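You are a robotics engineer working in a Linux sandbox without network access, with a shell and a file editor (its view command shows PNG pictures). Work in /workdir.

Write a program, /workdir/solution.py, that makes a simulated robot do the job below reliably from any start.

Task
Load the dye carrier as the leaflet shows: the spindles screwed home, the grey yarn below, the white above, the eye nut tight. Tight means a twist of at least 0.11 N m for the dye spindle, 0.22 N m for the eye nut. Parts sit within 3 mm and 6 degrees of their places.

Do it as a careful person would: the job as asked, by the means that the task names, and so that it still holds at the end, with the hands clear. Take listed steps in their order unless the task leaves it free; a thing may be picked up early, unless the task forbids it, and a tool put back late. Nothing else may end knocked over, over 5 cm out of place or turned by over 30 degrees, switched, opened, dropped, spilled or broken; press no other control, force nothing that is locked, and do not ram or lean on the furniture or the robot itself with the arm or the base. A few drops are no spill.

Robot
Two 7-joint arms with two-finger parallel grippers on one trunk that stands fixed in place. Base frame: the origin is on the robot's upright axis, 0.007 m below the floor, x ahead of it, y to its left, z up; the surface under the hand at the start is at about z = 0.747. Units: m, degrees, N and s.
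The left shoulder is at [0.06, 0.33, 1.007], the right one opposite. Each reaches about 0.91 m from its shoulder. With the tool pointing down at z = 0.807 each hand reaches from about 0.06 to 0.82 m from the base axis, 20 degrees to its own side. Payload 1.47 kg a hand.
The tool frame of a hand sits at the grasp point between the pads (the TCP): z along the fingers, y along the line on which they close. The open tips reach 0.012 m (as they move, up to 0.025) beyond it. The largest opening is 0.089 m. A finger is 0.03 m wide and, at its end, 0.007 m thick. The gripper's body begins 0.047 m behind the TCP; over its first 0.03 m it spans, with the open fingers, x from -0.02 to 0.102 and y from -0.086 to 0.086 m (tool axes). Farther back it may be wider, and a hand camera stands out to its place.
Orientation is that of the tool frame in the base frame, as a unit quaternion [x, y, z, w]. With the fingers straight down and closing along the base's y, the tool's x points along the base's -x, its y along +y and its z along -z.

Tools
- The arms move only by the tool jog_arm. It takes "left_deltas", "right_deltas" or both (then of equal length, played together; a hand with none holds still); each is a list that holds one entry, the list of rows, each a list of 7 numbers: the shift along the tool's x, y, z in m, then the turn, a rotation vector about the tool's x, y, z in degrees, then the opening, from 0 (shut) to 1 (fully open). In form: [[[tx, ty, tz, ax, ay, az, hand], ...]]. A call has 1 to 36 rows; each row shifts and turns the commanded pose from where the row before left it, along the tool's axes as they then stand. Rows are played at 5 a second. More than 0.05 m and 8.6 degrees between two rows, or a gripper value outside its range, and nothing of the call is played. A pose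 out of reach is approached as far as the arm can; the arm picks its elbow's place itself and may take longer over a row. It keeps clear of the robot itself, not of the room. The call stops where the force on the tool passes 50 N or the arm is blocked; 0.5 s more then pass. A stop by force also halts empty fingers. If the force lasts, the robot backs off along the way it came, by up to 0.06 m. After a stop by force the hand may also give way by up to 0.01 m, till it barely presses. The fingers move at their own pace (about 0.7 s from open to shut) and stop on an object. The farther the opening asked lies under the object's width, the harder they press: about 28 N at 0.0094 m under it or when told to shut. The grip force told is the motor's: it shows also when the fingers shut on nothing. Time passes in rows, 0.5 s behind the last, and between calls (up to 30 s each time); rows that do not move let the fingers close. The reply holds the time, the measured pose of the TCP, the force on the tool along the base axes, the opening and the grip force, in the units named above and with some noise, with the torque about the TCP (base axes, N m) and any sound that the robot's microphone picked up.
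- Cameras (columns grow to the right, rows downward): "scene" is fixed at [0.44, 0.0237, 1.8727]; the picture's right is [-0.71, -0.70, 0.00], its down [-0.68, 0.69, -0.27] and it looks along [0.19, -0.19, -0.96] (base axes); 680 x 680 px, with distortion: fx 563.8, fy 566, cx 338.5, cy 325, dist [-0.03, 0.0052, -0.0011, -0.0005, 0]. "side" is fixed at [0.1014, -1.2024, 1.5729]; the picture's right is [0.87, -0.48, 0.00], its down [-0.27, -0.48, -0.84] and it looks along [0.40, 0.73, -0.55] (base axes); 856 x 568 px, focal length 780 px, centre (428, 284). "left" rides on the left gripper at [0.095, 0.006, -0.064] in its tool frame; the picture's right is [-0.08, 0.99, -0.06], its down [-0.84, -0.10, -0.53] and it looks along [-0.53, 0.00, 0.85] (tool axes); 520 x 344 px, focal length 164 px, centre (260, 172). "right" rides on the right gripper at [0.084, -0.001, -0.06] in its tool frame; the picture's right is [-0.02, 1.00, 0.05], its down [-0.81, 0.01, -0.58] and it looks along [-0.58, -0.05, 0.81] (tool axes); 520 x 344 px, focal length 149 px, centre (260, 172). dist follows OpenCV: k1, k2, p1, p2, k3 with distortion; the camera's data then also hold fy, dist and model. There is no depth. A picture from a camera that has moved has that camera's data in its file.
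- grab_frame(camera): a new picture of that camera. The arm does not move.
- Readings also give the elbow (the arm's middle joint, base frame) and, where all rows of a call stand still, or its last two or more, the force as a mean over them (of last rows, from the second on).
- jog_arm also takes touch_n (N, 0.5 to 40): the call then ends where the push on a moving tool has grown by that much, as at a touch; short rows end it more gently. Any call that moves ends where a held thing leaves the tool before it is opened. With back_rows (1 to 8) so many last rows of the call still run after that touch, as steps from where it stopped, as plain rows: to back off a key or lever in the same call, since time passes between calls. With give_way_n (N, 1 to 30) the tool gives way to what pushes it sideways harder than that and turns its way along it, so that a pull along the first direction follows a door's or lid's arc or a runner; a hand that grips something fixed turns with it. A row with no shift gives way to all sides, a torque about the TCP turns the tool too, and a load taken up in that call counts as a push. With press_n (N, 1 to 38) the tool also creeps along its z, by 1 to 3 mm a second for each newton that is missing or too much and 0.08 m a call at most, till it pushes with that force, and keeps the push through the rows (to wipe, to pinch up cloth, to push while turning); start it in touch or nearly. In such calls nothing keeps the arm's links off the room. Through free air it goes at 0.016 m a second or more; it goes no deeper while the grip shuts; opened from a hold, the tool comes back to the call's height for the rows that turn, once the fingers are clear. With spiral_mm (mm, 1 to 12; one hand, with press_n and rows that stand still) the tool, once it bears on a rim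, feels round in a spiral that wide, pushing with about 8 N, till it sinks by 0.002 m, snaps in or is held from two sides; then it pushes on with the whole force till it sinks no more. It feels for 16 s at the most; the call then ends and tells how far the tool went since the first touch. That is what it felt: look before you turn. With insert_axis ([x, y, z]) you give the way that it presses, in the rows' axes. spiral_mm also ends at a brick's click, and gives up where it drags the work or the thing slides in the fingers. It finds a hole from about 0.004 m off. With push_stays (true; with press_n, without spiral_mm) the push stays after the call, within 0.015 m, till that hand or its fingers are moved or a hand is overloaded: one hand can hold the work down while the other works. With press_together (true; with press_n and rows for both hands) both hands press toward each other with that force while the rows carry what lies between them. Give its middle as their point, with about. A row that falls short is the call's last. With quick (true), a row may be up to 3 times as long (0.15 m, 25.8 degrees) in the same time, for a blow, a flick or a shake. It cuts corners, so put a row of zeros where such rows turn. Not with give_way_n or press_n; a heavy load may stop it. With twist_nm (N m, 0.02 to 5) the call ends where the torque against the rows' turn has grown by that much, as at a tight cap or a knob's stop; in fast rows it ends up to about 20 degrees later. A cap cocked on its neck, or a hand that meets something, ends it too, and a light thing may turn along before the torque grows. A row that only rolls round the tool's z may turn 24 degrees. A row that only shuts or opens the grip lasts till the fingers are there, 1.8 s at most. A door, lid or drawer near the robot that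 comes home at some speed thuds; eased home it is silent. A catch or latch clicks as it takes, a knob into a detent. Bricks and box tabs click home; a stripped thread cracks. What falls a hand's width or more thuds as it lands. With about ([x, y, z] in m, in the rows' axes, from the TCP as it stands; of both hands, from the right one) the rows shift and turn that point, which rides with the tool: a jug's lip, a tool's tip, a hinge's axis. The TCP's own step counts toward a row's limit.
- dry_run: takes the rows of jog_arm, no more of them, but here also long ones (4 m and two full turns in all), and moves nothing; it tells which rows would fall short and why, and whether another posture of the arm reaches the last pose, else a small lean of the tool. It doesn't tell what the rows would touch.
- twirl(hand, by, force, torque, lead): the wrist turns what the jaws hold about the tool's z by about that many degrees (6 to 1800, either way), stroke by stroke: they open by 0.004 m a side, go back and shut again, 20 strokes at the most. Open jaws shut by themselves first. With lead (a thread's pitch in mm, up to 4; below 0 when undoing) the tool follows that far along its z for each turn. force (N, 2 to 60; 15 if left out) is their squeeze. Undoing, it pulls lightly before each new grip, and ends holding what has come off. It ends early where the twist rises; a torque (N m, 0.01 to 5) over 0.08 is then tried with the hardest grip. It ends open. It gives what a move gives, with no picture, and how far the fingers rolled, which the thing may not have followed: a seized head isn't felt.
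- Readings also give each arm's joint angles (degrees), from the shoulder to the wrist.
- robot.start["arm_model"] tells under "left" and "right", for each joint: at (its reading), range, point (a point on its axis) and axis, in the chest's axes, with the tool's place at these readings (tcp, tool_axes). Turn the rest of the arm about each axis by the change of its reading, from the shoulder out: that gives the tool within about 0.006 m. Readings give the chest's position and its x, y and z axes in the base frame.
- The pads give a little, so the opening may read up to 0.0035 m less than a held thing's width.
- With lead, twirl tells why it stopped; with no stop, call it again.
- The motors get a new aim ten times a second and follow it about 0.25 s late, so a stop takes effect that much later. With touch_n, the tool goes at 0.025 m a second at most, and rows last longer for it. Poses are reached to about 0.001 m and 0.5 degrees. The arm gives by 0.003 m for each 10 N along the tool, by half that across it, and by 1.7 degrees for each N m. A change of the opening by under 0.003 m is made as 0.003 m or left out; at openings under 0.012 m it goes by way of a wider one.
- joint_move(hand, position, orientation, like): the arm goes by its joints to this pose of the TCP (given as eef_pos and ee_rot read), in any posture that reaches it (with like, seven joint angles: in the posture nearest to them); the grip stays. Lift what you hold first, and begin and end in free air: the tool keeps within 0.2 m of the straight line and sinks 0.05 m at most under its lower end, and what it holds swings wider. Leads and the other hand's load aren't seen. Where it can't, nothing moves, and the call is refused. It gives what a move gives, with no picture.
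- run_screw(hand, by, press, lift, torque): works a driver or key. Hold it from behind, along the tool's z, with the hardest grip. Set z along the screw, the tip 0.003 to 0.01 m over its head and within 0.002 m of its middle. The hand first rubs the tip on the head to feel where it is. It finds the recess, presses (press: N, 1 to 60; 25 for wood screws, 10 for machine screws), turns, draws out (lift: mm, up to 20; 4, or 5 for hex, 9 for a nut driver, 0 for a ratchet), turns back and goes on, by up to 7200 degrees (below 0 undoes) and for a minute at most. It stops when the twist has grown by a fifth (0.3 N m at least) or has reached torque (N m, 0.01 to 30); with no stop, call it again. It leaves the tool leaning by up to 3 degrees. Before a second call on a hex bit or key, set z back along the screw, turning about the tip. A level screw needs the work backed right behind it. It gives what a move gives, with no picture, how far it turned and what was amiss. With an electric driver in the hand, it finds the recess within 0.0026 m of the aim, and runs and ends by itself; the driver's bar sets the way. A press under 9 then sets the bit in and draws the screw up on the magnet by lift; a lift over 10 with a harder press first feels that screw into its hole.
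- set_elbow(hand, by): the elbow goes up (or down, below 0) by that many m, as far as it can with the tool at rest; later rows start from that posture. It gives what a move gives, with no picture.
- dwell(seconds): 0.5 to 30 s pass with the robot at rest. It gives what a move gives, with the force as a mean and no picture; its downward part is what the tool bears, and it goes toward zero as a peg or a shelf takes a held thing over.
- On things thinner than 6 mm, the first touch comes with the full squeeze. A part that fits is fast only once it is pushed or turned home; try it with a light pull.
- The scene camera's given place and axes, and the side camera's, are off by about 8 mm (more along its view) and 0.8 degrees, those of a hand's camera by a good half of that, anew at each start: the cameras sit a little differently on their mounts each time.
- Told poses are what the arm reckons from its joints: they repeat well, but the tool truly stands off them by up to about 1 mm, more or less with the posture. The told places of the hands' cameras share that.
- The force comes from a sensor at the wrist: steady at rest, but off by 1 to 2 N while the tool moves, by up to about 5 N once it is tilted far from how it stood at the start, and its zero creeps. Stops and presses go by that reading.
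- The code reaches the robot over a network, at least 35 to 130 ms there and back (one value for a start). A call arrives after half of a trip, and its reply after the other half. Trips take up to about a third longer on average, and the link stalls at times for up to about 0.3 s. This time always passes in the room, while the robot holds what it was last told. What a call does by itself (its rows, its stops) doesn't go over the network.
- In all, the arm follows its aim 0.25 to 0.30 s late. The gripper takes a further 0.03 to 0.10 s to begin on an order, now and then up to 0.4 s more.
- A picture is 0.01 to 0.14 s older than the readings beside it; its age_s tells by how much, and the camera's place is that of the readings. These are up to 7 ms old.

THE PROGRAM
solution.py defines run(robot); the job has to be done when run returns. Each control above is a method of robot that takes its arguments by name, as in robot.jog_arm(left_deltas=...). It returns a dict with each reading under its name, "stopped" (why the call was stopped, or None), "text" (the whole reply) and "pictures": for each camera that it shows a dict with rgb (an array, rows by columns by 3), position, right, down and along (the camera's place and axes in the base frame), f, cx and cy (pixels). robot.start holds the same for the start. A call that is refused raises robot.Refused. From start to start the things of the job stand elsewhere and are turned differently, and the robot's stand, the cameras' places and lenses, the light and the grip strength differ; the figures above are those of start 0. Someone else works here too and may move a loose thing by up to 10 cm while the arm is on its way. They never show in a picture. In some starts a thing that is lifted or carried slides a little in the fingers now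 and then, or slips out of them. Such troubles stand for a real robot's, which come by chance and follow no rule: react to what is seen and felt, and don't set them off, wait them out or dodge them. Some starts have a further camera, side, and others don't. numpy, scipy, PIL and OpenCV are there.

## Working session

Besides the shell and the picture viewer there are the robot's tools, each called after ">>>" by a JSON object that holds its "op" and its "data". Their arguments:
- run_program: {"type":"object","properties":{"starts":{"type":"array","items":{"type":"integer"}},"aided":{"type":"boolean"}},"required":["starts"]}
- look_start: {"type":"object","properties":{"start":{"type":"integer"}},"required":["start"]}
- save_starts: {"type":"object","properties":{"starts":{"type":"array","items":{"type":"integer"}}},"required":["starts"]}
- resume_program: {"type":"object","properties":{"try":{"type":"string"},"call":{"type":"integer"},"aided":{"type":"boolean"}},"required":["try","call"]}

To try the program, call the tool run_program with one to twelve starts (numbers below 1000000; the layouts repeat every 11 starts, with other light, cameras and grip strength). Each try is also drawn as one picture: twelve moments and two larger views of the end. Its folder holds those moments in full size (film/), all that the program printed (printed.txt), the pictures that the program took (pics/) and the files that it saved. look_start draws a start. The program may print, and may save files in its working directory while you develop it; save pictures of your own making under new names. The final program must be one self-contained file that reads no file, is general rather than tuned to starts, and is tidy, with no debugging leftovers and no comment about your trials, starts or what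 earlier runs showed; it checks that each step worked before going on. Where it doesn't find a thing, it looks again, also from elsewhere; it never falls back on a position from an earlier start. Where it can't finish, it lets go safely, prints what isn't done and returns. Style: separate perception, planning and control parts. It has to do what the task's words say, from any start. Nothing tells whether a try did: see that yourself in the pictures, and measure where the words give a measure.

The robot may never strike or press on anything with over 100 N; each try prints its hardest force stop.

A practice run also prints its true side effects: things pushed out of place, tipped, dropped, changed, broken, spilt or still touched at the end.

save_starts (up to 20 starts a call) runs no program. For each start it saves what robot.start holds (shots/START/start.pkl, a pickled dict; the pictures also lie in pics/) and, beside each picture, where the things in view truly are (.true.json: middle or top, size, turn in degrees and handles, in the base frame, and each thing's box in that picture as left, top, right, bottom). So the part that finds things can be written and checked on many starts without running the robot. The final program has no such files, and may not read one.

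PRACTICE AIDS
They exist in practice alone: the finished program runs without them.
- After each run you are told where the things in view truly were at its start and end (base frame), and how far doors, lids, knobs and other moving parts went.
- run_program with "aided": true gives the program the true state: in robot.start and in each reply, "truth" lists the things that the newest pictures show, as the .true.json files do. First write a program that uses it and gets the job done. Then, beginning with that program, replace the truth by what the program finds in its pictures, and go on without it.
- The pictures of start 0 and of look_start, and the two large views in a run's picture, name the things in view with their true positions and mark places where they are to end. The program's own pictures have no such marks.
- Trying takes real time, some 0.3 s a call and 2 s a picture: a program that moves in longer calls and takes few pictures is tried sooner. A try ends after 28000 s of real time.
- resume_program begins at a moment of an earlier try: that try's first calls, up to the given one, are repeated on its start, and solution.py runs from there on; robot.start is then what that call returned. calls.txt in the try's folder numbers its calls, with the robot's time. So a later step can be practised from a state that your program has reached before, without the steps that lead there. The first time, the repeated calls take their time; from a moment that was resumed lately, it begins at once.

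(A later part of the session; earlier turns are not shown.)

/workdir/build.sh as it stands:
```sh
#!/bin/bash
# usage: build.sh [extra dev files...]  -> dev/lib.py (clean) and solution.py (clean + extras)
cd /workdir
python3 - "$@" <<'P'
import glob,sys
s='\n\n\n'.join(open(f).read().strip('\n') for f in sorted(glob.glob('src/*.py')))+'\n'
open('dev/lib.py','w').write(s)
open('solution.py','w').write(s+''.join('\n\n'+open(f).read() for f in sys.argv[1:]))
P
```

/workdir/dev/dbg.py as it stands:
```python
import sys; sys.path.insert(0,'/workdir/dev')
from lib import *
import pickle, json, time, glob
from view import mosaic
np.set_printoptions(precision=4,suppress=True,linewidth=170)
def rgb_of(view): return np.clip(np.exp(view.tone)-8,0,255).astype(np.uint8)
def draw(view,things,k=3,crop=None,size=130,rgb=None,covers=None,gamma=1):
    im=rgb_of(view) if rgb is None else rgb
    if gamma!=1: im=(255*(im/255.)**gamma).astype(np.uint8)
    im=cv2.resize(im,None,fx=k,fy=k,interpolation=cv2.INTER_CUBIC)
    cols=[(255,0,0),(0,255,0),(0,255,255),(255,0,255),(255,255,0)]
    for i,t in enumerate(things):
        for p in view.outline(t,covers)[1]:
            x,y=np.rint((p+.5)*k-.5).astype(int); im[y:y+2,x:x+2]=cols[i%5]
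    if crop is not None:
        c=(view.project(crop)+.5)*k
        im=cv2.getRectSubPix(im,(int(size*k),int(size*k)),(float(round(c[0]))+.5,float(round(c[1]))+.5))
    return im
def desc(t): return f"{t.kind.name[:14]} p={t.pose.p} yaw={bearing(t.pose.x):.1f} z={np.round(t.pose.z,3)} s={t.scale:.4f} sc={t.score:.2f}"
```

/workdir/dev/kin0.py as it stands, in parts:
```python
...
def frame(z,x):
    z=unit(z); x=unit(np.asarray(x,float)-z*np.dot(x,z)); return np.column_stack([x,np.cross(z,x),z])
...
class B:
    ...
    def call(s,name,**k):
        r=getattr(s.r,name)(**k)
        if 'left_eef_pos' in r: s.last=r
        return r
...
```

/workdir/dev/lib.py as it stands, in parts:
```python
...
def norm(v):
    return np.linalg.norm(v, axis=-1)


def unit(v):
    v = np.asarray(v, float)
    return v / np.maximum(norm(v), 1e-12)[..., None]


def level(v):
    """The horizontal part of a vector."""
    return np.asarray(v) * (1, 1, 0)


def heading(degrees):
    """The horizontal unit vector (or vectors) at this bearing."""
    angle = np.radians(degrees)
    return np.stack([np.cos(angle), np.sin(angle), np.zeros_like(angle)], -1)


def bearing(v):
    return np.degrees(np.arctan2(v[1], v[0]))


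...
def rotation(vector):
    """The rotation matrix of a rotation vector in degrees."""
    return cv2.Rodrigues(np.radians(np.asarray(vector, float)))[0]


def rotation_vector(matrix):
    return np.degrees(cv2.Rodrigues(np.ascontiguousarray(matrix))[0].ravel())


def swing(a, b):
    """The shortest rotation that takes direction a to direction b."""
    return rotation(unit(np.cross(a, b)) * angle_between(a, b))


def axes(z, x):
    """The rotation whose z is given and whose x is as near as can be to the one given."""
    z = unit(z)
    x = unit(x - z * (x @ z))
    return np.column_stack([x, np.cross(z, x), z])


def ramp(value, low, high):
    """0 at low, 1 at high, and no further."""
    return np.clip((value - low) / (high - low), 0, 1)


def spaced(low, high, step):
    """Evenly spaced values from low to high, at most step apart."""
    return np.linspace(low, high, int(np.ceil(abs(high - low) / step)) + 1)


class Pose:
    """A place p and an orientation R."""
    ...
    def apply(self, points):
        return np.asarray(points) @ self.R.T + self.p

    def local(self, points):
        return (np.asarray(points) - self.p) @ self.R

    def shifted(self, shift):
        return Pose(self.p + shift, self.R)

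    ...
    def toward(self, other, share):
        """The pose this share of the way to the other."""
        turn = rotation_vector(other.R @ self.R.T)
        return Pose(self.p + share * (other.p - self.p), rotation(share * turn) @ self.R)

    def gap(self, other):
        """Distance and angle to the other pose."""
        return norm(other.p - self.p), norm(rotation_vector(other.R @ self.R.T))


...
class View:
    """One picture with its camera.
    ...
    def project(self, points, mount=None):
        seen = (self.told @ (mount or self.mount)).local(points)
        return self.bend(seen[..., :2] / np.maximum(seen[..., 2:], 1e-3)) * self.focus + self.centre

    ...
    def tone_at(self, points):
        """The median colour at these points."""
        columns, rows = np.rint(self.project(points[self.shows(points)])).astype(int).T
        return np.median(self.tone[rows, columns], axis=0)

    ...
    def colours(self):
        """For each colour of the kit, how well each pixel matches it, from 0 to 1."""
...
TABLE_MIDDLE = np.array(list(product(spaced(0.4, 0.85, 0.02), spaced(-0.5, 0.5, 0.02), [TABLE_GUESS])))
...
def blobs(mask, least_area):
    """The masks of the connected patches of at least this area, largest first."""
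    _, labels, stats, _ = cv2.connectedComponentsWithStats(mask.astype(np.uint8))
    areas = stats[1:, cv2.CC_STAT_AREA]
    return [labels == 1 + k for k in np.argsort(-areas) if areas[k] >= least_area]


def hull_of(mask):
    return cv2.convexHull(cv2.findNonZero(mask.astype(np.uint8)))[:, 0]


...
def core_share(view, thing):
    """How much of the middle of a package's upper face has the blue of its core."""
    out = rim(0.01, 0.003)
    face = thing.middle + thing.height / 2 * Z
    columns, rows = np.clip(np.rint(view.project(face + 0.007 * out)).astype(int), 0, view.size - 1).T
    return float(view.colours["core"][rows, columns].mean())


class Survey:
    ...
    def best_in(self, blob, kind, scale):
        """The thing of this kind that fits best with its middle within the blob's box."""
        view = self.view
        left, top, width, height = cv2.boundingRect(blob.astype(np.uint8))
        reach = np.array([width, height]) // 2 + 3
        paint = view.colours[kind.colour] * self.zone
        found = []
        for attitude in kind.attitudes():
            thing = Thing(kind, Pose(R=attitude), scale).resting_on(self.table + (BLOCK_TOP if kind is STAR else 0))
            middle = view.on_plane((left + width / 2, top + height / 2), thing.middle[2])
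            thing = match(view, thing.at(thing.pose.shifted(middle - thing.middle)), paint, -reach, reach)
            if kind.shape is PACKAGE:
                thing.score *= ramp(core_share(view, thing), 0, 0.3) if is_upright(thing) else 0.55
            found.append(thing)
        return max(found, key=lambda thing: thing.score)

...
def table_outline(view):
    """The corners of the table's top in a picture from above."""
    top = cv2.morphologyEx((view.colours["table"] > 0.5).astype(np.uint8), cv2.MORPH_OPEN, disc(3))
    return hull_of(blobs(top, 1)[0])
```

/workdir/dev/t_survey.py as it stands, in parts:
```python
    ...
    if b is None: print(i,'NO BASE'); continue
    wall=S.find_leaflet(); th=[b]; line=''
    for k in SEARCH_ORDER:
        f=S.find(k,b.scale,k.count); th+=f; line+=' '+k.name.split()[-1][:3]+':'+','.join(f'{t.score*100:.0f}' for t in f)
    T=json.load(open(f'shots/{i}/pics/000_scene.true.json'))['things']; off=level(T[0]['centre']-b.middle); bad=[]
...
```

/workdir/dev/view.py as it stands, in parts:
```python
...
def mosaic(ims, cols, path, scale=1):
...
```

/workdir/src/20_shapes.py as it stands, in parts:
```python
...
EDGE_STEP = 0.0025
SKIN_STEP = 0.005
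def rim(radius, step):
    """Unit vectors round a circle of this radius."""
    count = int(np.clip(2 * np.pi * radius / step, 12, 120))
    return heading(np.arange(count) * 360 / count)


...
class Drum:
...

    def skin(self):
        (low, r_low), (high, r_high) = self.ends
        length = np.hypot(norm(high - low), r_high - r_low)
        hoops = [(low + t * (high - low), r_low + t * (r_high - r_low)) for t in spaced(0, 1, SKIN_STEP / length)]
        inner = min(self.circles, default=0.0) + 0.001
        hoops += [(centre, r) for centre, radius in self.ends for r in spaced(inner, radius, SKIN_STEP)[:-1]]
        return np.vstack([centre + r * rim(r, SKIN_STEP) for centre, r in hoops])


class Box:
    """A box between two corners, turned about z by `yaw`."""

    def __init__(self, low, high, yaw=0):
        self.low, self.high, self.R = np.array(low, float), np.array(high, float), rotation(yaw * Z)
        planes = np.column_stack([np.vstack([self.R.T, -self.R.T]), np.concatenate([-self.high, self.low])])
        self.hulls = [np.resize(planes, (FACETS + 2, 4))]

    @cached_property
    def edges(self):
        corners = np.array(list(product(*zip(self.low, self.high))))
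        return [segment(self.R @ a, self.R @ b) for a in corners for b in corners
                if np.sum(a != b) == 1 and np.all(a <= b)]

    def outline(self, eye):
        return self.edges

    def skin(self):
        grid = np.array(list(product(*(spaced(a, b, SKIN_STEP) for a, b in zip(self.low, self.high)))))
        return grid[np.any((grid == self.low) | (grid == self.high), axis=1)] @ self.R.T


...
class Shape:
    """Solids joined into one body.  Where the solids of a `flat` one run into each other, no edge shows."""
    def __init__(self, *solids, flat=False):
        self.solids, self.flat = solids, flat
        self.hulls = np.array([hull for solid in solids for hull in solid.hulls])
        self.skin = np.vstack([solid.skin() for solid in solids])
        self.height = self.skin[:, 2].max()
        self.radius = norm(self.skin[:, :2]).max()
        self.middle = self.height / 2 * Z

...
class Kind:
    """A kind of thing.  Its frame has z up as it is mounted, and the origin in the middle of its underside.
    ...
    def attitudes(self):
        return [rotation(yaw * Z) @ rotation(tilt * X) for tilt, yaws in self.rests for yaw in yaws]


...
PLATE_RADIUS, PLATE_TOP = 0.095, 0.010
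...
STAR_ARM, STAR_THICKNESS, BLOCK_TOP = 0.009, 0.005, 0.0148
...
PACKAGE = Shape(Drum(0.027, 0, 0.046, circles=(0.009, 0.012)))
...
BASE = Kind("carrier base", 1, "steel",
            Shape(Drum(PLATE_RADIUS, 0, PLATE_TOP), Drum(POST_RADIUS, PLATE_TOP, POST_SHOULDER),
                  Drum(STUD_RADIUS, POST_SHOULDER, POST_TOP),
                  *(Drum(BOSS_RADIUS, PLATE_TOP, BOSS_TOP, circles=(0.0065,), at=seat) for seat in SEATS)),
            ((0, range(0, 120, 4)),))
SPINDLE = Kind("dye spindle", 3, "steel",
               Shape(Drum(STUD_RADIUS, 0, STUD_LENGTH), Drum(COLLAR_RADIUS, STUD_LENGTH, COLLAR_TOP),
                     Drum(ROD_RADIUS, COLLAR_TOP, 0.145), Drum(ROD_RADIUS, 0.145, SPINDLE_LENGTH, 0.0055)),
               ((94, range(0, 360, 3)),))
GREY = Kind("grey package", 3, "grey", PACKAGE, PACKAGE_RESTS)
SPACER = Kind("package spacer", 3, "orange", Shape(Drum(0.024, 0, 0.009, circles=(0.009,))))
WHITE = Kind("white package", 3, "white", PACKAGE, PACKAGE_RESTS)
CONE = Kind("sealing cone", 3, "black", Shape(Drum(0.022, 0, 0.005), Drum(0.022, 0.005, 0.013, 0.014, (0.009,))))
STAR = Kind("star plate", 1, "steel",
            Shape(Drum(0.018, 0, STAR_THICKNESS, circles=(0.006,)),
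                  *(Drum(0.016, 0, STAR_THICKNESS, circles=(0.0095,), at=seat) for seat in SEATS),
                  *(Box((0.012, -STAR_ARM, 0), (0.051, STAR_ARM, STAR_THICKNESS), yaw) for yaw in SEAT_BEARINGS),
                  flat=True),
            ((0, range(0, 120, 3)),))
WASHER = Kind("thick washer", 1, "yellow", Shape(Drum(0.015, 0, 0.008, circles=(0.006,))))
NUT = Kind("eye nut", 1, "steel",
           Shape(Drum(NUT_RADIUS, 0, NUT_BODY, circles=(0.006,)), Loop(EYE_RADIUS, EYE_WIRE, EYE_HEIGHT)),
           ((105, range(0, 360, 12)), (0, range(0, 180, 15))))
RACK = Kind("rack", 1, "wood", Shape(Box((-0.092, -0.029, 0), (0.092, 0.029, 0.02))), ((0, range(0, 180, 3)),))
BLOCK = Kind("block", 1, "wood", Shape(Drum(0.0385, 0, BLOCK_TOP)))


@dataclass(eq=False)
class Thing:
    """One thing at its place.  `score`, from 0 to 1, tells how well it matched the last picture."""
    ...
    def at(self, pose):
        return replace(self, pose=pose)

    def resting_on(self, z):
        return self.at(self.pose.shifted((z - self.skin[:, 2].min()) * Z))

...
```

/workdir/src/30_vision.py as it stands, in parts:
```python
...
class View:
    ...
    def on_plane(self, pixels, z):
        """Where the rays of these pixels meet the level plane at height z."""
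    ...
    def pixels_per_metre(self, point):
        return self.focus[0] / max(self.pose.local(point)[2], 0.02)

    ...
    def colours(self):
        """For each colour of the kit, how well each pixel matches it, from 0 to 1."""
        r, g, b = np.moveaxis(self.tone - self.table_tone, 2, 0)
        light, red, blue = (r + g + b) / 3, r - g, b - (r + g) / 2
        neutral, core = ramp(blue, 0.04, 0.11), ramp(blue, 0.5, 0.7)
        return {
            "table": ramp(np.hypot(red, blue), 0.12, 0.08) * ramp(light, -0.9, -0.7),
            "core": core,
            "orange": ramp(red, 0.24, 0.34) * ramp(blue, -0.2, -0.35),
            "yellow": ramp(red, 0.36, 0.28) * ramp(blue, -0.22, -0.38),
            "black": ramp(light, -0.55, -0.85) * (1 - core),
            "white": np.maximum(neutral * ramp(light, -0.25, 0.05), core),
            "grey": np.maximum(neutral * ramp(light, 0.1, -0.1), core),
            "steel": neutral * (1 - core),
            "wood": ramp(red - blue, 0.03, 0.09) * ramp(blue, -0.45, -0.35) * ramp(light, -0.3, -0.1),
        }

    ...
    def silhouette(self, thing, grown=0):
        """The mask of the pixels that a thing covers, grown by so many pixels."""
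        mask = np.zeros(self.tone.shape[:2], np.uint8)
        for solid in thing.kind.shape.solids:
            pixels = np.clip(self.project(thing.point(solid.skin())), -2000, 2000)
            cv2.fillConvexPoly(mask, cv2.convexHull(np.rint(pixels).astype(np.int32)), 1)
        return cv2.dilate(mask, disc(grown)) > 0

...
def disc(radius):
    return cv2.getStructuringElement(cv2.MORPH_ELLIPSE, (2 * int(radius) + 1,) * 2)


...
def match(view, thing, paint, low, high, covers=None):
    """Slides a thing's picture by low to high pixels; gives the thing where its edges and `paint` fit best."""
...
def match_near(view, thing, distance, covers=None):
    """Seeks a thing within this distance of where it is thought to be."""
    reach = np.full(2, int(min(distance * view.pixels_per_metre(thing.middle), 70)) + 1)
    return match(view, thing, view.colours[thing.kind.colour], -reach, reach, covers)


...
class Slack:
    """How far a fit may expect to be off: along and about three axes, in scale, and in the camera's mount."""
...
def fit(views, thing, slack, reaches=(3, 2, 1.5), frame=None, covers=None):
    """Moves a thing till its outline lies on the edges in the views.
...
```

View /workdir/v/a.png

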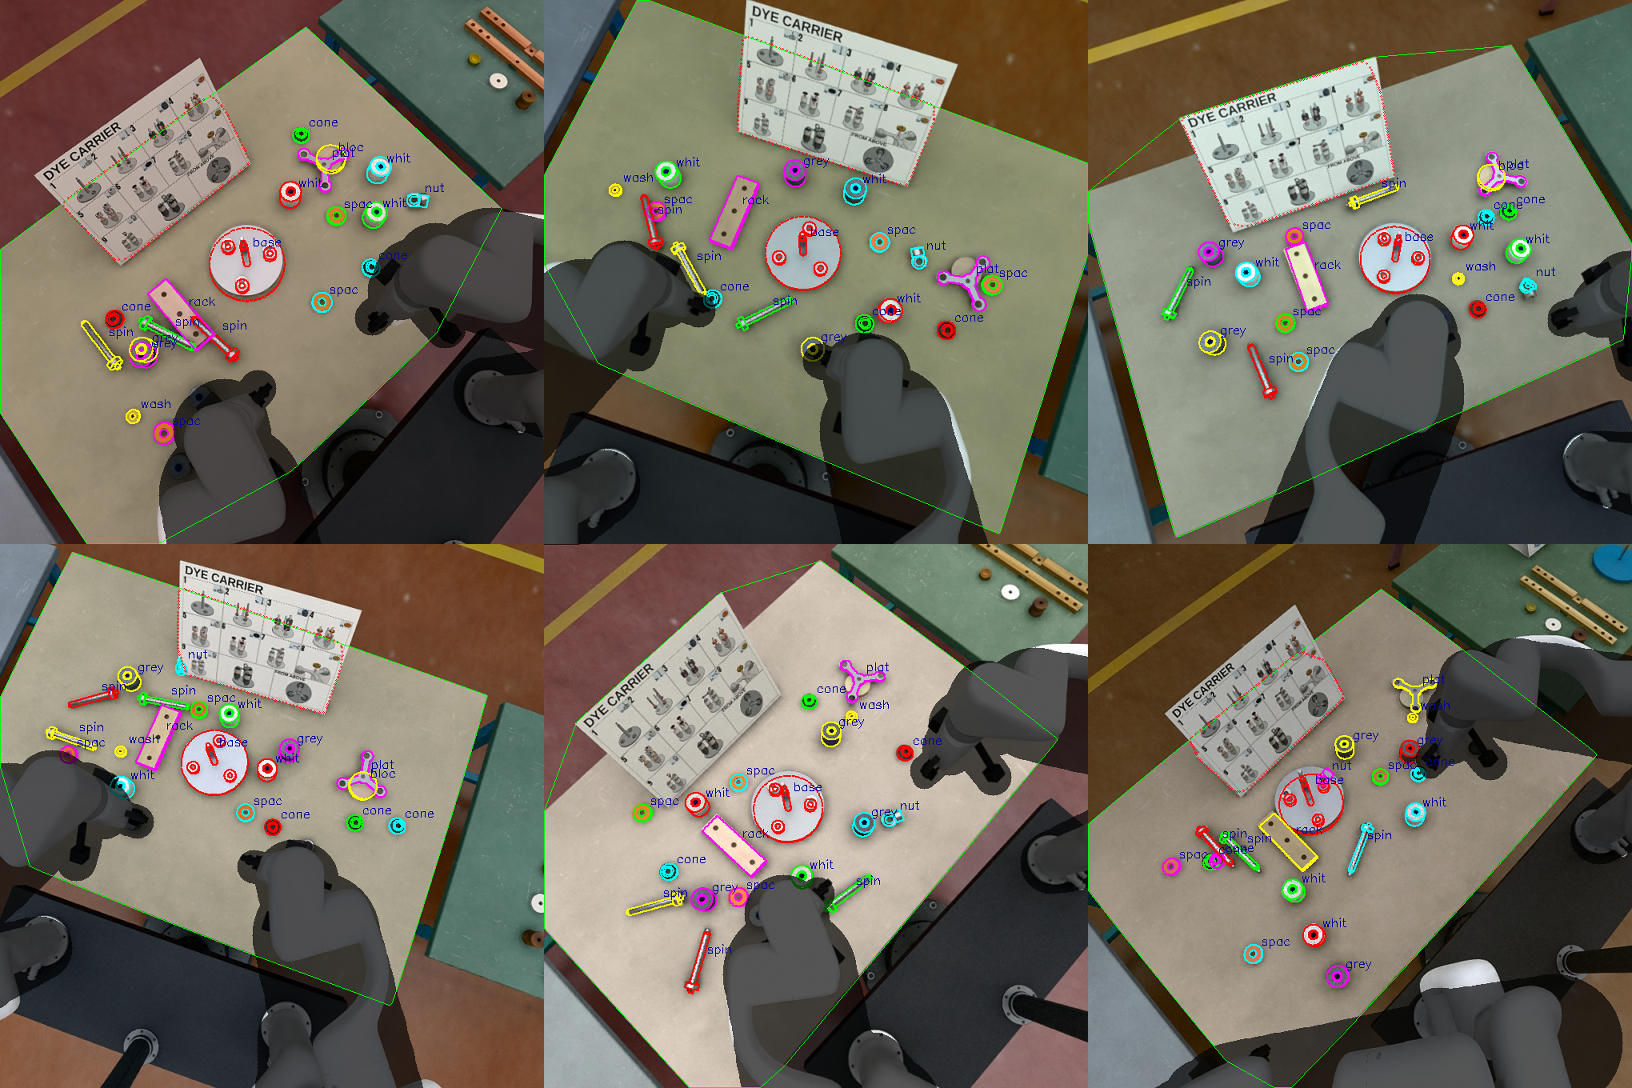

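```bash
cd /workdir && cat > /tmp/m.py <<'E'
exec(open('dev/dbg.py').read())
from scipy.optimize import least_squares
d=pickle.load(open('shots/0/start.pkl','rb')); vs=[View(d['pictures'][c]) for c in('scene','side')]
A=[(43,217),(251,72),(314,223),(151,330)]; B=[(547,83),(691,160),(600,315),None]
def corners(x):
    P=Pose((x[0],x[1],.747),rotation(x[2]*Z)@rotation(x[3]*Y))
    return P.apply([(0,x[4]/2,x[5]),(0,-x[4]/2,x[5]),(0,-x[4]/2,0),(0,x[4]/2,0)])
def res(x):
    C=corners(x); return np.concatenate([(vs[0].project(C)-A).ravel(),(vs[1].project(C[:3]+[x[6],x[7],0])-B[:3]).ravel()])
r=least_squares(res,[.9,0,0,30,.45,.3,0,0]); print(r.x,r.fun)
out=[];R=[]
for i in range(80):
    d=pickle.load(open(f'shots/{i}/start.pkl','rb')); v=View(d['pictures']['scene']); v.table_tone=v.tone_at(TABLE_MIDDLE)
    T=json.load(open(f'shots/{i}/pics/000_scene.true.json'))['things'][0]; x0,y0,x1,y1=T['box']; k=(x1-x0)//5
    r,g,b=np.median(v.tone[y0+k:y1-k,x0+k:x1-k].reshape(-1,3),0)-v.table_tone
    R.append((i,r-g,b-(r+g)/2,*np.exp(v.table_tone)-8))
    if i in(5,1):
        r,g,b=np.moveaxis(v.tone-v.table_tone,2,0)
        out+=[np.clip(128+600*(r-g),0,255).astype(np.uint8),np.clip(128+600*(b-(r+g)/2),0,255).astype(np.uint8),(255*v.colours['steel']).astype(np.uint8)]
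R=np.array(R); print(np.percentile(R[:,1:],[0,10,50,90,100],axis=0)); print(R[np.argsort(R[:,2])[:6]])
mosaic(out,3,'v/a.png',.6)
E
python3 /tmp/m.py
```

```text
[ 0.9031 -0.1308 -5.2836 27.8522  0.4308  0.3231  0.0321 -0.0054] [  0.9433   3.2607   0.0598   4.4449  -1.816  -12.6063   0.4978   2.9717   7.503   -3.4242  -0.3855  -1.8381  -6.0585   3.6144]
[[ -0.1323   0.1358 117.9593 107.8587  90.049 ]
 [ -0.1055   0.1598 136.2913 133.132  111.6412]
 [ -0.0724   0.2012 158.7701 150.7026 127.8948]
 [ -0.0416   0.2662 186.3875 179.6795 154.8051]
 [ -0.0189   0.3089 219.0846 206.5084 176.6542]]
[[ 58.      -0.0827   0.1358 162.8214 143.6474 125.6809]
 [  5.      -0.0758   0.1375 203.9616 191.5497 176.6542]
 [ 54.      -0.1052   0.1504 129.0414 118.1589 105.6595]
 [ 17.      -0.0957   0.1515 177.9723 176.9085 170.6981]
 [ 72.      -0.0801   0.153  147.985  145.0581 131.6038]
 [ 24.      -0.1005   0.1579 177.5136 172.8562 151.4785]]
```

View /workdir/v/a.png

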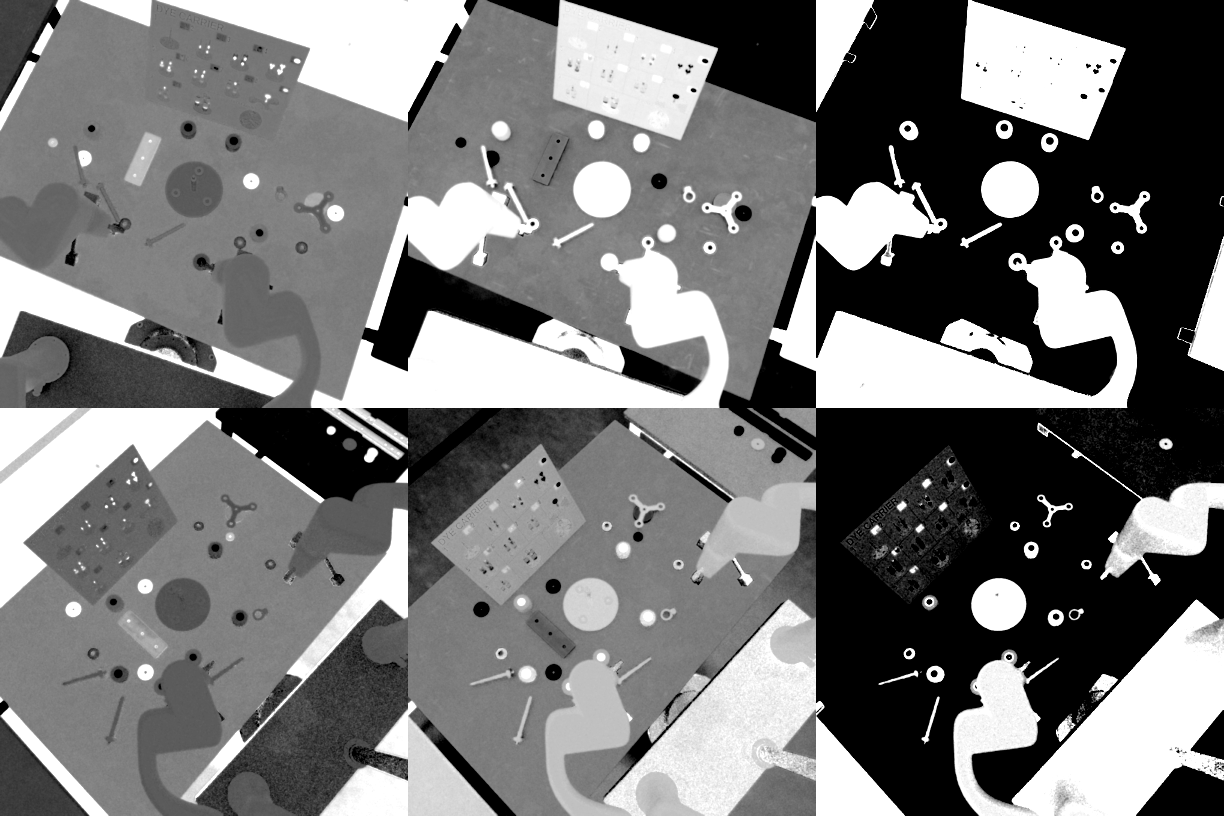

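```bash
cd /workdir && sed -i 's/neutral, core = ramp(blue, 0.04, 0.11), ramp(blue, 0.5, 0.7)/neutral, core = ramp(blue - 0.7 * red, 0.04, 0.1), ramp(blue, 0.5, 0.7)/' src/30_vision.py && ./build.sh && cat > /tmp/m.py <<'E'
exec(open('dev/dbg.py').read())
from scipy.optimize import least_squares
for i in range(16):
    d=pickle.load(open(f'shots/{i}/start.pkl','rb')); v=View(d['pictures']['scene']); v.table_tone=v.tone_at(TABLE_MIDDLE)
    T=json.load(open(f'shots/{i}/pics/000_scene.true.json'))['things'][0]; z=T['foot_top_z'][0]
    m=cv2.morphologyEx((v.colours['steel']>.4).astype(np.uint8),cv2.MORPH_OPEN,disc(2))
    u=np.rint(v.project(np.array([1.0,T['centre'][1],z]))).astype(int)
    bl=[b for b in blobs(m,3000) if b[u[1]-5:u[1]+5,u[0]-5:u[0]+5].any()]
    if not bl: print(i,'none'); continue
    q=cv2.approxPolyN(hull_of(bl[0])[:,None].astype(np.float32),4).reshape(4,2); w=v.on_plane(q,z)
    o=np.argsort(-w[:,0]); top=sorted(o[:2],key=lambda k:-w[k,1]); bot=sorted(o[2:],key=lambda k:w[k,1]); A=q[top+bot]
    def corners(x): return Pose((x[0],x[1],z),rotation(x[2]*Z)@rotation(x[3]*Y)).apply([(0,x[4]/2,x[5]),(0,-x[4]/2,x[5]),(0,-x[4]/2,0),(0,x[4]/2,0)])
    r=least_squares(lambda x:(v.project(corners(x))-A).ravel(),[.9,0,0,30,.45,.3]); print(i,r.x,round(np.abs(r.fun).max(),1))
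E
python3 /tmp/m.py
```

```text
0 [ 0.909  -0.1365 -4.5148 30.2591  0.4432  0.318 ] 0.2
1 [ 0.9347  0.1127 -1.2919 29.6433  0.4498  0.321 ] 0.4
2 [ 0.8776  0.0992  2.9631 30.3983  0.4551  0.323 ] 0.4
3 [ 0.877   0.0486  1.4041 29.6396  0.4275  0.3051] 0.3
4 [ 0.8703  0.0144 -6.4869 32.2891  0.4752  0.3186] 7.7
5 [ 0.8826  0.0385  4.1895 30.7307  0.4446  0.3149] 0.3
6 [ 0.8608  0.0771  4.3153 31.7948  0.4549  0.3097] 5.3
7 [ 0.8581 -0.0617  0.284  31.4021  0.4422  0.3065] 4.0
8 [ 0.9232 -0.1915 11.2309 30.0718  0.4598  0.3293] 0.4
9 [ 0.8706 -0.1059 -2.1337 30.6913  0.4567  0.3264] 0.2
10 [ 0.9177  0.0258  9.0835 35.8858  0.4418  0.2803] 9.0
11 [ 0.9099 -0.1422 -4.4791 29.8947  0.4459  0.3188] 0.5
12 [ 0.9225  0.1057 -1.5025 29.7175  0.4477  0.3209] 0.3
13 [ 0.8773  0.0914  3.5093 29.5555  0.4618  0.3315] 0.6
14 [ 0.8756  0.0278  1.6164 31.3227  0.442   0.3059] 3.3
15 [ 0.8513 -0.0166 -7.0197 33.3498  0.4568  0.3181] 1.1
```

```bash
cd /workdir && grep -n "24" dev/e5.py dev/e6.py | cut -c1-220 | head -5; grep -h "^jm" runs/005_start4/printed.txt | cut -c1-140; python3 - <<'E'
s=open('src/20_shapes.py').read()
s=s.replace('''    def __init__(self, low, high, yaw=0):
        self.low, self.high, self.R = np.array(low, float), np.array(high, float), rotation(yaw * Z)
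''','''    def __init__(self, low, high, yaw=0, step=SKIN_STEP):
        self.low, self.high, self.R = np.array(low, float), np.array(high, float), rotation(yaw * Z)
        self.step = step
''').replace("spaced(a, b, SKIN_STEP) for a, b in zip(self.low","spaced(a, b, self.step) for a, b in zip(self.low")
s=s.replace("    def skin(self):\n        (low","    @cached_property\n    def skin(self):\n        (low").replace("    def skin(self):\n        grid","    @cached_property\n    def skin(self):\n        grid").replace("    def skin(self):\n        return np.vstack([self.core","    @cached_property\n    def skin(self):\n        return np.vstack([self.core").replace("solid.skin()","solid.skin")
s=s.replace('''BLOCK_TOP)))
''','''BLOCK_TOP)))
LEAFLET = Kind("leaflet", 1, "steel", Shape(Box((-0.225, -0.001, 0), (0.225, 0.001, 0.32), step=0.01)),
               ((30, range(60, 121, 2)),))
''')
open('src/20_shapes.py','w').write(s)
s=open('src/30_vision.py').read().replace("solid.skin()","solid.skin"); open('src/30_vision.py','w').write(s)
E
cat > src/40_survey.py <<'E'
# ======================================================================================================================
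# Perception: what lies on the table
# ======================================================================================================================

TABLE_GUESS = 0.742
TABLE_MIDDLE = np.array(list(product(spaced(0.35, 0.85, 0.02), spaced(-0.56, 0.56, 0.02), [TABLE_GUESS])))
SEARCH_ORDER = ((SPACER, WASHER), (WHITE, GREY), (CONE,), (STAR,), (SPINDLE,), (NUT,), (RACK,))
LEAST_MATCH = {"steel": 0.36, "wood": 0.36, "grey": 0.42, "white": 0.42, "black": 0.42, "orange": 0.3, "yellow": 0.3}


def blobs(mask, least_area):
    """The masks of the connected patches of at least this area, largest first."""
    _, labels, stats, _ = cv2.connectedComponentsWithStats(mask.astype(np.uint8))
    areas = stats[1:, cv2.CC_STAT_AREA]
    return [labels == 1 + k for k in np.argsort(-areas)[:16] if areas[k] >= least_area]


def best_of(things):
    return max(things, key=lambda thing: thing.score, default=None)


def is_found(thing):
    return thing is not None and thing.score >= LEAST_MATCH[thing.kind.colour]


def is_upright(thing):
    return abs(thing.pose.z[2]) > 0.7


def core_share(view, thing):
    """How much of the middle of a package's upper face has the blue of its core."""
    face = thing.middle + thing.height / 2 * Z + 0.008 * rim(0.008, EDGE_STEP)
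    columns, rows = np.clip(np.rint(view.project(face)).astype(int), 0, view.size - 1).T
    return float(view.colours["core"][rows, columns].mean())


def table_corners(view):
    """The corners of the table's top in a picture from above."""
    top = cv2.morphologyEx((view.colours["table"] > 0.5).astype(np.uint8), cv2.MORPH_OPEN, disc(3))
    return cv2.convexHull(cv2.findNonZero(blobs(top, 1)[0].astype(np.uint8)))[:, 0]


class Survey:
    """Finds things in a zone of one picture.  Pixels that one thing explains aren't used again."""

    def __init__(self, view, table, zone):
        self.view, self.table, self.zone = view, table, zone > 0

    def strike_out(self, thing):
        self.zone &= ~self.view.silhouette(thing, 1)

    def best_in(self, blob, kind, scale, paint):
        """The thing of this kind that fits best with its middle within the blob's box."""
        left, top, width, height = cv2.boundingRect(blob.astype(np.uint8))
        reach = np.array([width, height]) // 2 + 3
        found = []
        for attitude in kind.attitudes():
            thing = Thing(kind, Pose(R=attitude), scale).resting_on(self.table + (BLOCK_TOP if kind is STAR else 0))
            middle = self.view.on_plane((left + width / 2, top + height / 2), thing.middle[2])
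            thing = match(self.view, thing.at(thing.pose.shifted(middle - thing.middle)), paint, -reach, reach)
            if kind.shape is PACKAGE:
                thing.score *= ramp(core_share(self.view, thing), 0, 0.3) if is_upright(thing) else 0.7
            found.append(thing)
        return best_of(found)

    def candidates(self, kind, scale, known):
        """The best thing of a kind in each patch of its colour.  `known` keeps them from call to call."""
        view = self.view
        paint = view.colours[kind.colour] * self.zone
        sample = Thing(kind, Pose(view.on_plane(view.centre, self.table)), scale)
        mask = cv2.morphologyEx((paint > 0.5).astype(np.uint8), cv2.MORPH_CLOSE, disc(2))
        for patch in blobs(mask, 0.15 * view.silhouette(sample).sum()):
            key = kind, np.flatnonzero(patch).tobytes()
            if key not in known:
                known[key] = self.best_in(patch, kind, scale, paint)
            yield known[key]

    def find(self, wanted, scale):
        """The things whose kinds are listed (one entry for each thing), the best matches first."""
        wanted, found, known = list(wanted), [], {}
        while wanted:
            best = best_of(thing for kind in dict.fromkeys(wanted) for thing in self.candidates(kind, scale, known))
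            if not is_found(best):
                break
            found.append(replace(best))
            wanted.remove(best.kind)
            self.strike_out(best)
            best.score = 0.0
        return found

    def find_large(self, kind, blob, paint):
        """A large thing, with its size."""
        sized = [fit([self.view], self.best_in(blob, kind, scale, paint), Slack(turn=(0, 0, 5), scale=0.05), (5, 3, 2))
                 for scale in (0.94, 1.0, 1.06)]
        thing = best_of(replace(thing, score=match_near(self.view, thing, 0).score) for thing in sized)
        if not is_found(thing):
            return None
        self.strike_out(thing)
        return thing

    def find_base(self):
        paint = self.view.colours["steel"] * self.zone
        radius = PLATE_RADIUS * self.view.pixels_per_metre(TABLE_MIDDLE.mean(0))
        inner, outer = (disc(share * radius).astype(np.float32) for share in (1.0, 1.35))
        inside, within = (cv2.filter2D(paint, -1, kernel) for kernel in (inner, outer))
        roundness = inside / inner.sum() - (within - inside) / (outer.sum() - inner.sum())
        return self.find_large(BASE, blobs(roundness >= roundness.max() - 0.1, 1)[0], paint)

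    def find_leaflet(self):
        paint = self.view.colours["steel"]
        side = int(0.2 * self.view.pixels_per_metre(TABLE_MIDDLE.mean(0)))
        cover = cv2.blur(paint * self.zone, (side, side))
        middle = blobs(cover >= 0.9 * cover.max(), 1)[0]
        return self.find_large(LEAFLET, cv2.dilate(middle.astype(np.uint8), disc(side / 3)), paint)
E
cat > src/50_arm.py <<'E'
# ======================================================================================================================
# Planning: the arms and the room that they need
# ======================================================================================================================

FULL_WIDTH = 0.0888
PAD_HALF = 0.015
PALM = 0.047
LIMIT_MARGIN = np.array([5, 5, 5, 5, 5, 5, 6])
JOINT_EASE = np.array([1, 1, 0.25, 1, 0.7, 1, 1])
LIMB_RADII = (0.065, 0.06, 0.048)
FAR = 0.05


def finger_tip(width):
    """How far beyond the TCP the fingers end; they swing forward as they close."""
    return np.sqrt(0.055 ** 2 - (width / 2 - 0.0089) ** 2) - 0.030


def gripper_boxes(width):
    """The low and high corners of the boxes that hold the fingers and the body, in the tool's frame."""
    tip, side = finger_tip(width), width / 2
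    finger = np.array([[(-PAD_HALF, side, tip - 0.018), (PAD_HALF, side + 0.0075, tip)],
                       [(-0.016, side, tip - 0.045), (0.016, side + 0.016, tip - 0.018)],
                       [(-0.019, side, tip - 0.062), (0.019, side + 0.032, tip - 0.045)],
                       [(-0.022, side, -0.095), (0.022, 0.058 + 0.37 * width, tip - 0.062)]])
    body = np.array([[(-0.024, -0.055, -0.065), (0.024, 0.055, -PALM)],
                     [(-0.030, -0.058, -0.085), (0.030, 0.058, -0.065)],
                     [(-0.041, -0.058, -0.160), (0.041, 0.058, -0.085)],
                     [(-0.058, -0.022, -0.130), (0.0, 0.022, -0.082)]])
    return np.concatenate([finger, np.sort(finger * (1, -1, 1), axis=1), body])


def box_distances(boxes, points):
    """The distance of each point from the nearest box; below zero inside."""
    out = np.abs(points[:, None] - boxes.mean(1)) - (boxes[:, 1] - boxes[:, 0]) / 2
    return (norm(np.maximum(out, 0)) + np.minimum(out.max(2), 0)).min(1)


def lowest(boxes, pose):
    """The height of the boxes' lowest corner."""
    return pose.p[2] + (boxes * pose.R[2]).min(1).sum(1).min()


def segment_distances(points, a, b):
    share = np.clip((points - a) @ (b - a) / max((b - a) @ (b - a), 1e-12), 0, 1)
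    return norm(points - a - share[:, None] * (b - a))


class Arm:
    """The kinematics and the bulk of one arm.  Postures are seven joint angles."""

    def __init__(self, side, start):
        model = start["arm_model"][side]
        chest = Pose(start["chest position"], np.transpose(start["chest axes"]))
        x, _, z = np.array(model["tool_axes"])
        self.rest = np.array(model["at"])
        self.low, self.high = np.transpose(model["range"]) + np.array([LIMIT_MARGIN, -LIMIT_MARGIN])
        self.points, self.axes = chest.apply(model["point"]), unit(np.array(model["axis"]) @ chest.R.T)
        self.tool = chest @ Pose(model["tcp"], axes(z, x))
        self.shoulder = self.points[0]
        self.outward = np.sign(self.shoulder[1])
        self.roll_sign = np.sign(self.axes[6] @ self.tool.z)
        picture = start["pictures"][side]
        camera = self.tool.local(np.array(picture["position"]) - 0.018 * np.array(picture["along"]))
        self.camera_boxes = np.array([[camera - 0.025, camera + 0.025],
                                      [(0.03, -0.018, -0.145), (camera[0], 0.018, camera[2] - 0.008)]])

    def chain(self, posture):
        """A point on each joint's axis, the axes, and the tool's pose."""
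        R, p, points, turns = np.eye(3), np.zeros(3), [], []
        for point, axis, angle in zip(self.points, self.axes, posture - self.rest):
            points.append(R @ point + p)
            turns.append(R @ axis)
            R = R @ rotation(axis * angle)
            p = points[-1] - R @ point
        return np.array(points), np.array(turns), Pose(p, R) @ self.tool

    def pose(self, posture):
        return self.chain(posture)[2]

    def solve(self, pose, posture):
        """The posture near this one that reaches the pose, or None."""
        if norm(pose.p - 0.247 * pose.z - self.shoulder) > 0.725:
            return None
        for _ in range(30):
            points, turns, tool = self.chain(posture)
            miss = np.concatenate([pose.p - tool.p, 0.3 * np.radians(rotation_vector(pose.R @ tool.R.T))])
            if norm(miss) < 2e-4:
                return posture
            slopes = np.vstack([np.cross(turns, tool.p - points).T, 0.3 * turns.T]) * JOINT_EASE
            damping = (2e-5 + 0.05 * miss @ miss) * np.eye(6)
            step = np.degrees(JOINT_EASE * (slopes.T @ np.linalg.solve(slopes @ slopes.T + damping, miss)))
            posture = np.clip(posture + step * min(1, 25 / np.abs(step).max()), self.low, self.high)
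        return None

    def posture(self, pose):
        """A posture with the elbow up that reaches the pose, or None."""
        wrist = pose.p - 0.2 * pose.z - self.shoulder
        for forearm in (0, 70, -70) if pose.z[2] > -0.9 else (0,):
            seed = np.array([bearing(wrist) * self.axes[0][2], 25, 0, 95, forearm, 60, 0.0])
            tool = self.pose(seed)
            seed[6] = self.roll_sign * bearing(pose.x @ swing(tool.z, pose.z) @ tool.R)
            posture = self.solve(pose, seed)
            if posture is not None:
                return posture
        return None

    def follow(self, posture, poses):
        """The postures on straight lines through these poses, or None where the arm can't follow them smoothly."""
        postures = [posture]
        for before, after in zip([self.pose(posture), *poses], poses):
            distance, angle = before.gap(after)
            for share in spaced(0, 1, 1 / max(distance / 0.025, angle / 15, 1))[1:]:
                posture = self.solve(before.toward(after, share), postures[-1])
                if posture is None or np.abs(posture - postures[-1]).max() > 30:
                    return None
                postures.append(posture)
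        return postures

    def roll_room(self, posture):
        """How far the tool can roll backward (below zero) and forward from a posture."""
        return np.sort(self.roll_sign * (np.array([self.low[6], self.high[6]]) - posture[6]))

    def boxes(self, width):
        return np.concatenate([gripper_boxes(width), self.camera_boxes])

    def hand_clearance(self, pose, width, cloud):
        """How far the gripper is from the nearest point, up to FAR."""
        boxes, points = self.boxes(width), pose.local(cloud)
        near = np.all((points > boxes.min((0, 1)) - FAR) & (points < boxes.max((0, 1)) + FAR), axis=1)
        return box_distances(boxes, points[near]).min(initial=FAR)

    def limb_clearance(self, posture, cloud, table):
        """How far the forearm and the wrist are from the nearest point and the table, up to FAR."""
        points, _, tool = self.chain(posture)
        joints = np.array([points[3], points[4], tool.p - 0.25 * tool.z, tool.p - 0.18 * tool.z])
        cloud = cloud[cloud[:, 2] > joints[:, 2].min() - max(LIMB_RADII) - FAR]
        return min(min(segment_distances(cloud, a, b).min(initial=1), a[2] - table, b[2] - table, FAR + radius) - radius
                   for a, b, radius in zip(joints, joints[1:], LIMB_RADII))
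E
./build.sh; sed -i "s/wall=S.find_leaflet(); th=\[b\]; line=''/lf=S.find_leaflet(); th=[b]+[lf]*(lf is not None); line=f'B{b.score*100:.0f} L{lf.score*100 if lf else 0:.0f}'/; s/f=S.find(k,b.scale,k.count); th+=f; line+=' '+k.name/f=S.find([x for x in k for _ in range(x.count)],b.scale); th+=f; line+=' '+k[0].name/; /v.project(wall/d" dev/t_survey.py
cat > /tmp/m.py <<'E'
exec(open('dev/dbg.py').read())
d=pickle.load(open('shots/4/start.pkl','rb')); L=pickle.load(open('runs/012_start4/log.pkl','rb'))
for h in('left','right'):
    A=Arm(h,d); print(h,max(norm(A.pose(np.array(e['state'][h+'_joint angles'])).p-e['state'][h+'_eef_pos']) for e in L))
    for tilt,z in ((0,.76),(0,.86),(0,.96),(15,.76),(30,.76),(45,.76),(55,.76)):
        t=time.time(); last=None
        for r in np.arange(.6,.95,.005):
            q=A.posture(Pose(level(A.shoulder)+r*X+z*Z,rotation(-tilt*Y)@axes(-Z,X)))
            if q is not None: last=(round(r,3),q.round())
        if h=='left': print(tilt,z,last,round((time.time()-t)/70,4))
    o=A.outward
    for x in(-Z,Z): print('handover',A.posture(Pose((.42,.05*o,1.05),axes(-o*Y,x))),A.posture(Pose((.46,0,1.05),axes(heading(-o*70),x))))
E
python3 /tmp/m.py; (python3 dev/t_survey.py $(seq 40 79) > /tmp/s2.txt &  python3 dev/t_survey.py $(seq 0 39) > /tmp/s1.txt; wait); cat /tmp/s1.txt /tmp/s2.txt > /tmp/s.txt; grep "\[\|NO" /tmp/s.txt; for c in 2 4 5; do cut -d' ' -f$c /tmp/s.txt | sort | sed -n '1,3p;$p' | tr '\n' ' '; done; echo; grep -o "nut:[0-9]*" /tmp/s.txt | cut -c5- | tr '\n' ' '; echo; grep -o "spi:[0-9,]*" /tmp/s.txt | cut -d, -f3 | tr '\n' ' '; echo;  grep -o "rac:[0-9]*" /tmp/s.txt | cut -c5- | tr '\n' ' '
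```

```text
dev/e5.py:5:            r=b.call('jog_arm',right_deltas=[[[0,0,0,0,0,-24,0.28]]*12+[[0,0,0,0,0,0,0.28]]+[[0,0,0,0,0,0,0]]]); short(r,'right')
dev/e5.py:6:            r=b.call('jog_arm',right_deltas=[[[0,0,0.0001,0,0,24,0]]*12],twist_nm=0.2); short(r,'right')
dev/e6.py:4:        r=b.call('jog_arm',right_deltas=[[[0,0,0,0,0,-24,0.28]]*12+[[0,0,0,0,0,0,0.28]]]); short(r,'right')
dev/e6.py:17:        c=s+[0,0,0.7485+0.0245+0.007]
jm right [0.4497, -0.2006, 1.1498] [19.7, -11.3, -1.1, 98.9, -0.3, 92.1, -11.5] t 3.5 None
jm left [0.54, 0.1193, 0.9764] [3.6, 14.0, 22.1, 98.3, -4.0, 72.5, -155.8] t 6.4 None
jm left [0.4196, 0.0507, 1.0498] [11.3, -6.1, -5.1, 143.2, 93.9, 85.6, 42.5] t 22.6 None
left 0.001041338660231884
0 0.76 (np.float64(0.72), array([-0., 72.,  0., 37., -0., 71.,  0.])) 0.0004
0 0.86 (np.float64(0.715), array([-0., 66.,  0., 32., -0., 82.,  0.])) 0.0003
0 0.96 (np.float64(0.69), array([-0., 56.,  0., 34., -0., 90.,  0.])) 0.0004
15 0.76 (np.float64(0.785), array([-0., 79.,  0., 28., -0., 57.,  0.])) 0.0005
30 0.76 (np.float64(0.83), array([-0., 79.,  0., 36., -0., 35.,  0.])) 0.0012
45 0.76 (np.float64(0.865), array([-0., 91.,  0., 23., -0., 21.,  0.])) 0.0019
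55 0.76 (np.float64(0.87), array([-0., 89., -0., 33., -0.,  2.,  0.])) 0.0025
handover [  4.2456  -6.3232   1.862  143.3938  94.6085  85.9997  42.7719] [ 22.1101  -9.624    0.333  145.6523 123.3758  62.1058  35.4722]
handover [   4.2436   -6.3055    1.8632  143.3902   94.6087   86.001  -137.2421] [  22.1037   -9.6078    0.3337  145.6517  123.3775   62.1177 -144.5401]
right 0.0011386073941475872
handover [  4.2163  -6.3356   1.8619 143.4088  94.5902  86.023   42.7735] [ 22.0861  -9.6404   0.3341 145.6717 123.3553  62.1196  35.4828]
handover [   4.2097   -6.2936    1.8652  143.3778   94.588    86.0253 -137.2374] [  22.0608   -9.606     0.3366  145.6521  123.3409   62.141  -144.5212]


Traceback (most recent call last):
  File "/workdir/dev/t_survey.py", line 16, in <module>
    poly=table_outline(v)
         ^^^^^^^^^^^^^
NameError: name 'table_outline' is not defined
Traceback (most recent call last):
  File "/workdir/dev/t_survey.py", line 16, in <module>
    poly=table_outline(v)
         ^^^^^^^^^^^^^
NameError: name 'table_outline' is not defined
```

```bash
cd /workdir && sed -i 's/table_outline/table_corners/' dev/t_survey.py && cat > dev/all_survey.sh <<'E'
cd /workdir; export OMP_NUM_THREADS=1 OPENBLAS_NUM_THREADS=1
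(python3 dev/t_survey.py $(seq 40 79) > /tmp/s2.txt &  python3 dev/t_survey.py $(seq 0 39) > /tmp/s1.txt; wait); cat /tmp/s1.txt /tmp/s2.txt > /tmp/s.txt; grep "\[\|NO" /tmp/s.txt | head -12; for c in 2 4 5; do cut -d' ' -f$c /tmp/s.txt | sort | sed -n '1,3p;$p' | tr '\n' ' '; done; echo; grep -o "nut:[0-9]*" /tmp/s.txt | cut -c5- | tr '\n' ','; echo; grep -o "spi:[0-9,]*" /tmp/s.txt | cut -d, -f3 | tr '\n' ','; echo;  grep -o "rac:[0-9]*" /tmp/s.txt | cut -c5- | tr '\n' ','
E
bash dev/all_survey.sh
```

```text
Traceback (most recent call last):
  File "/workdir/dev/t_survey.py", line 17, in <module>
    S=Survey(v,TABLE_GUESS,filled(poly,am)&~am)
                           ^^^^^^
NameError: name 'filled' is not defined. Did you mean: 'filter'?
Traceback (most recent call last):
  File "/workdir/dev/t_survey.py", line 17, in <module>
    S=Survey(v,TABLE_GUESS,filled(poly,am)&~am)
                           ^^^^^^
NameError: name 'filled' is not defined. Did you mean: 'filter'?
```

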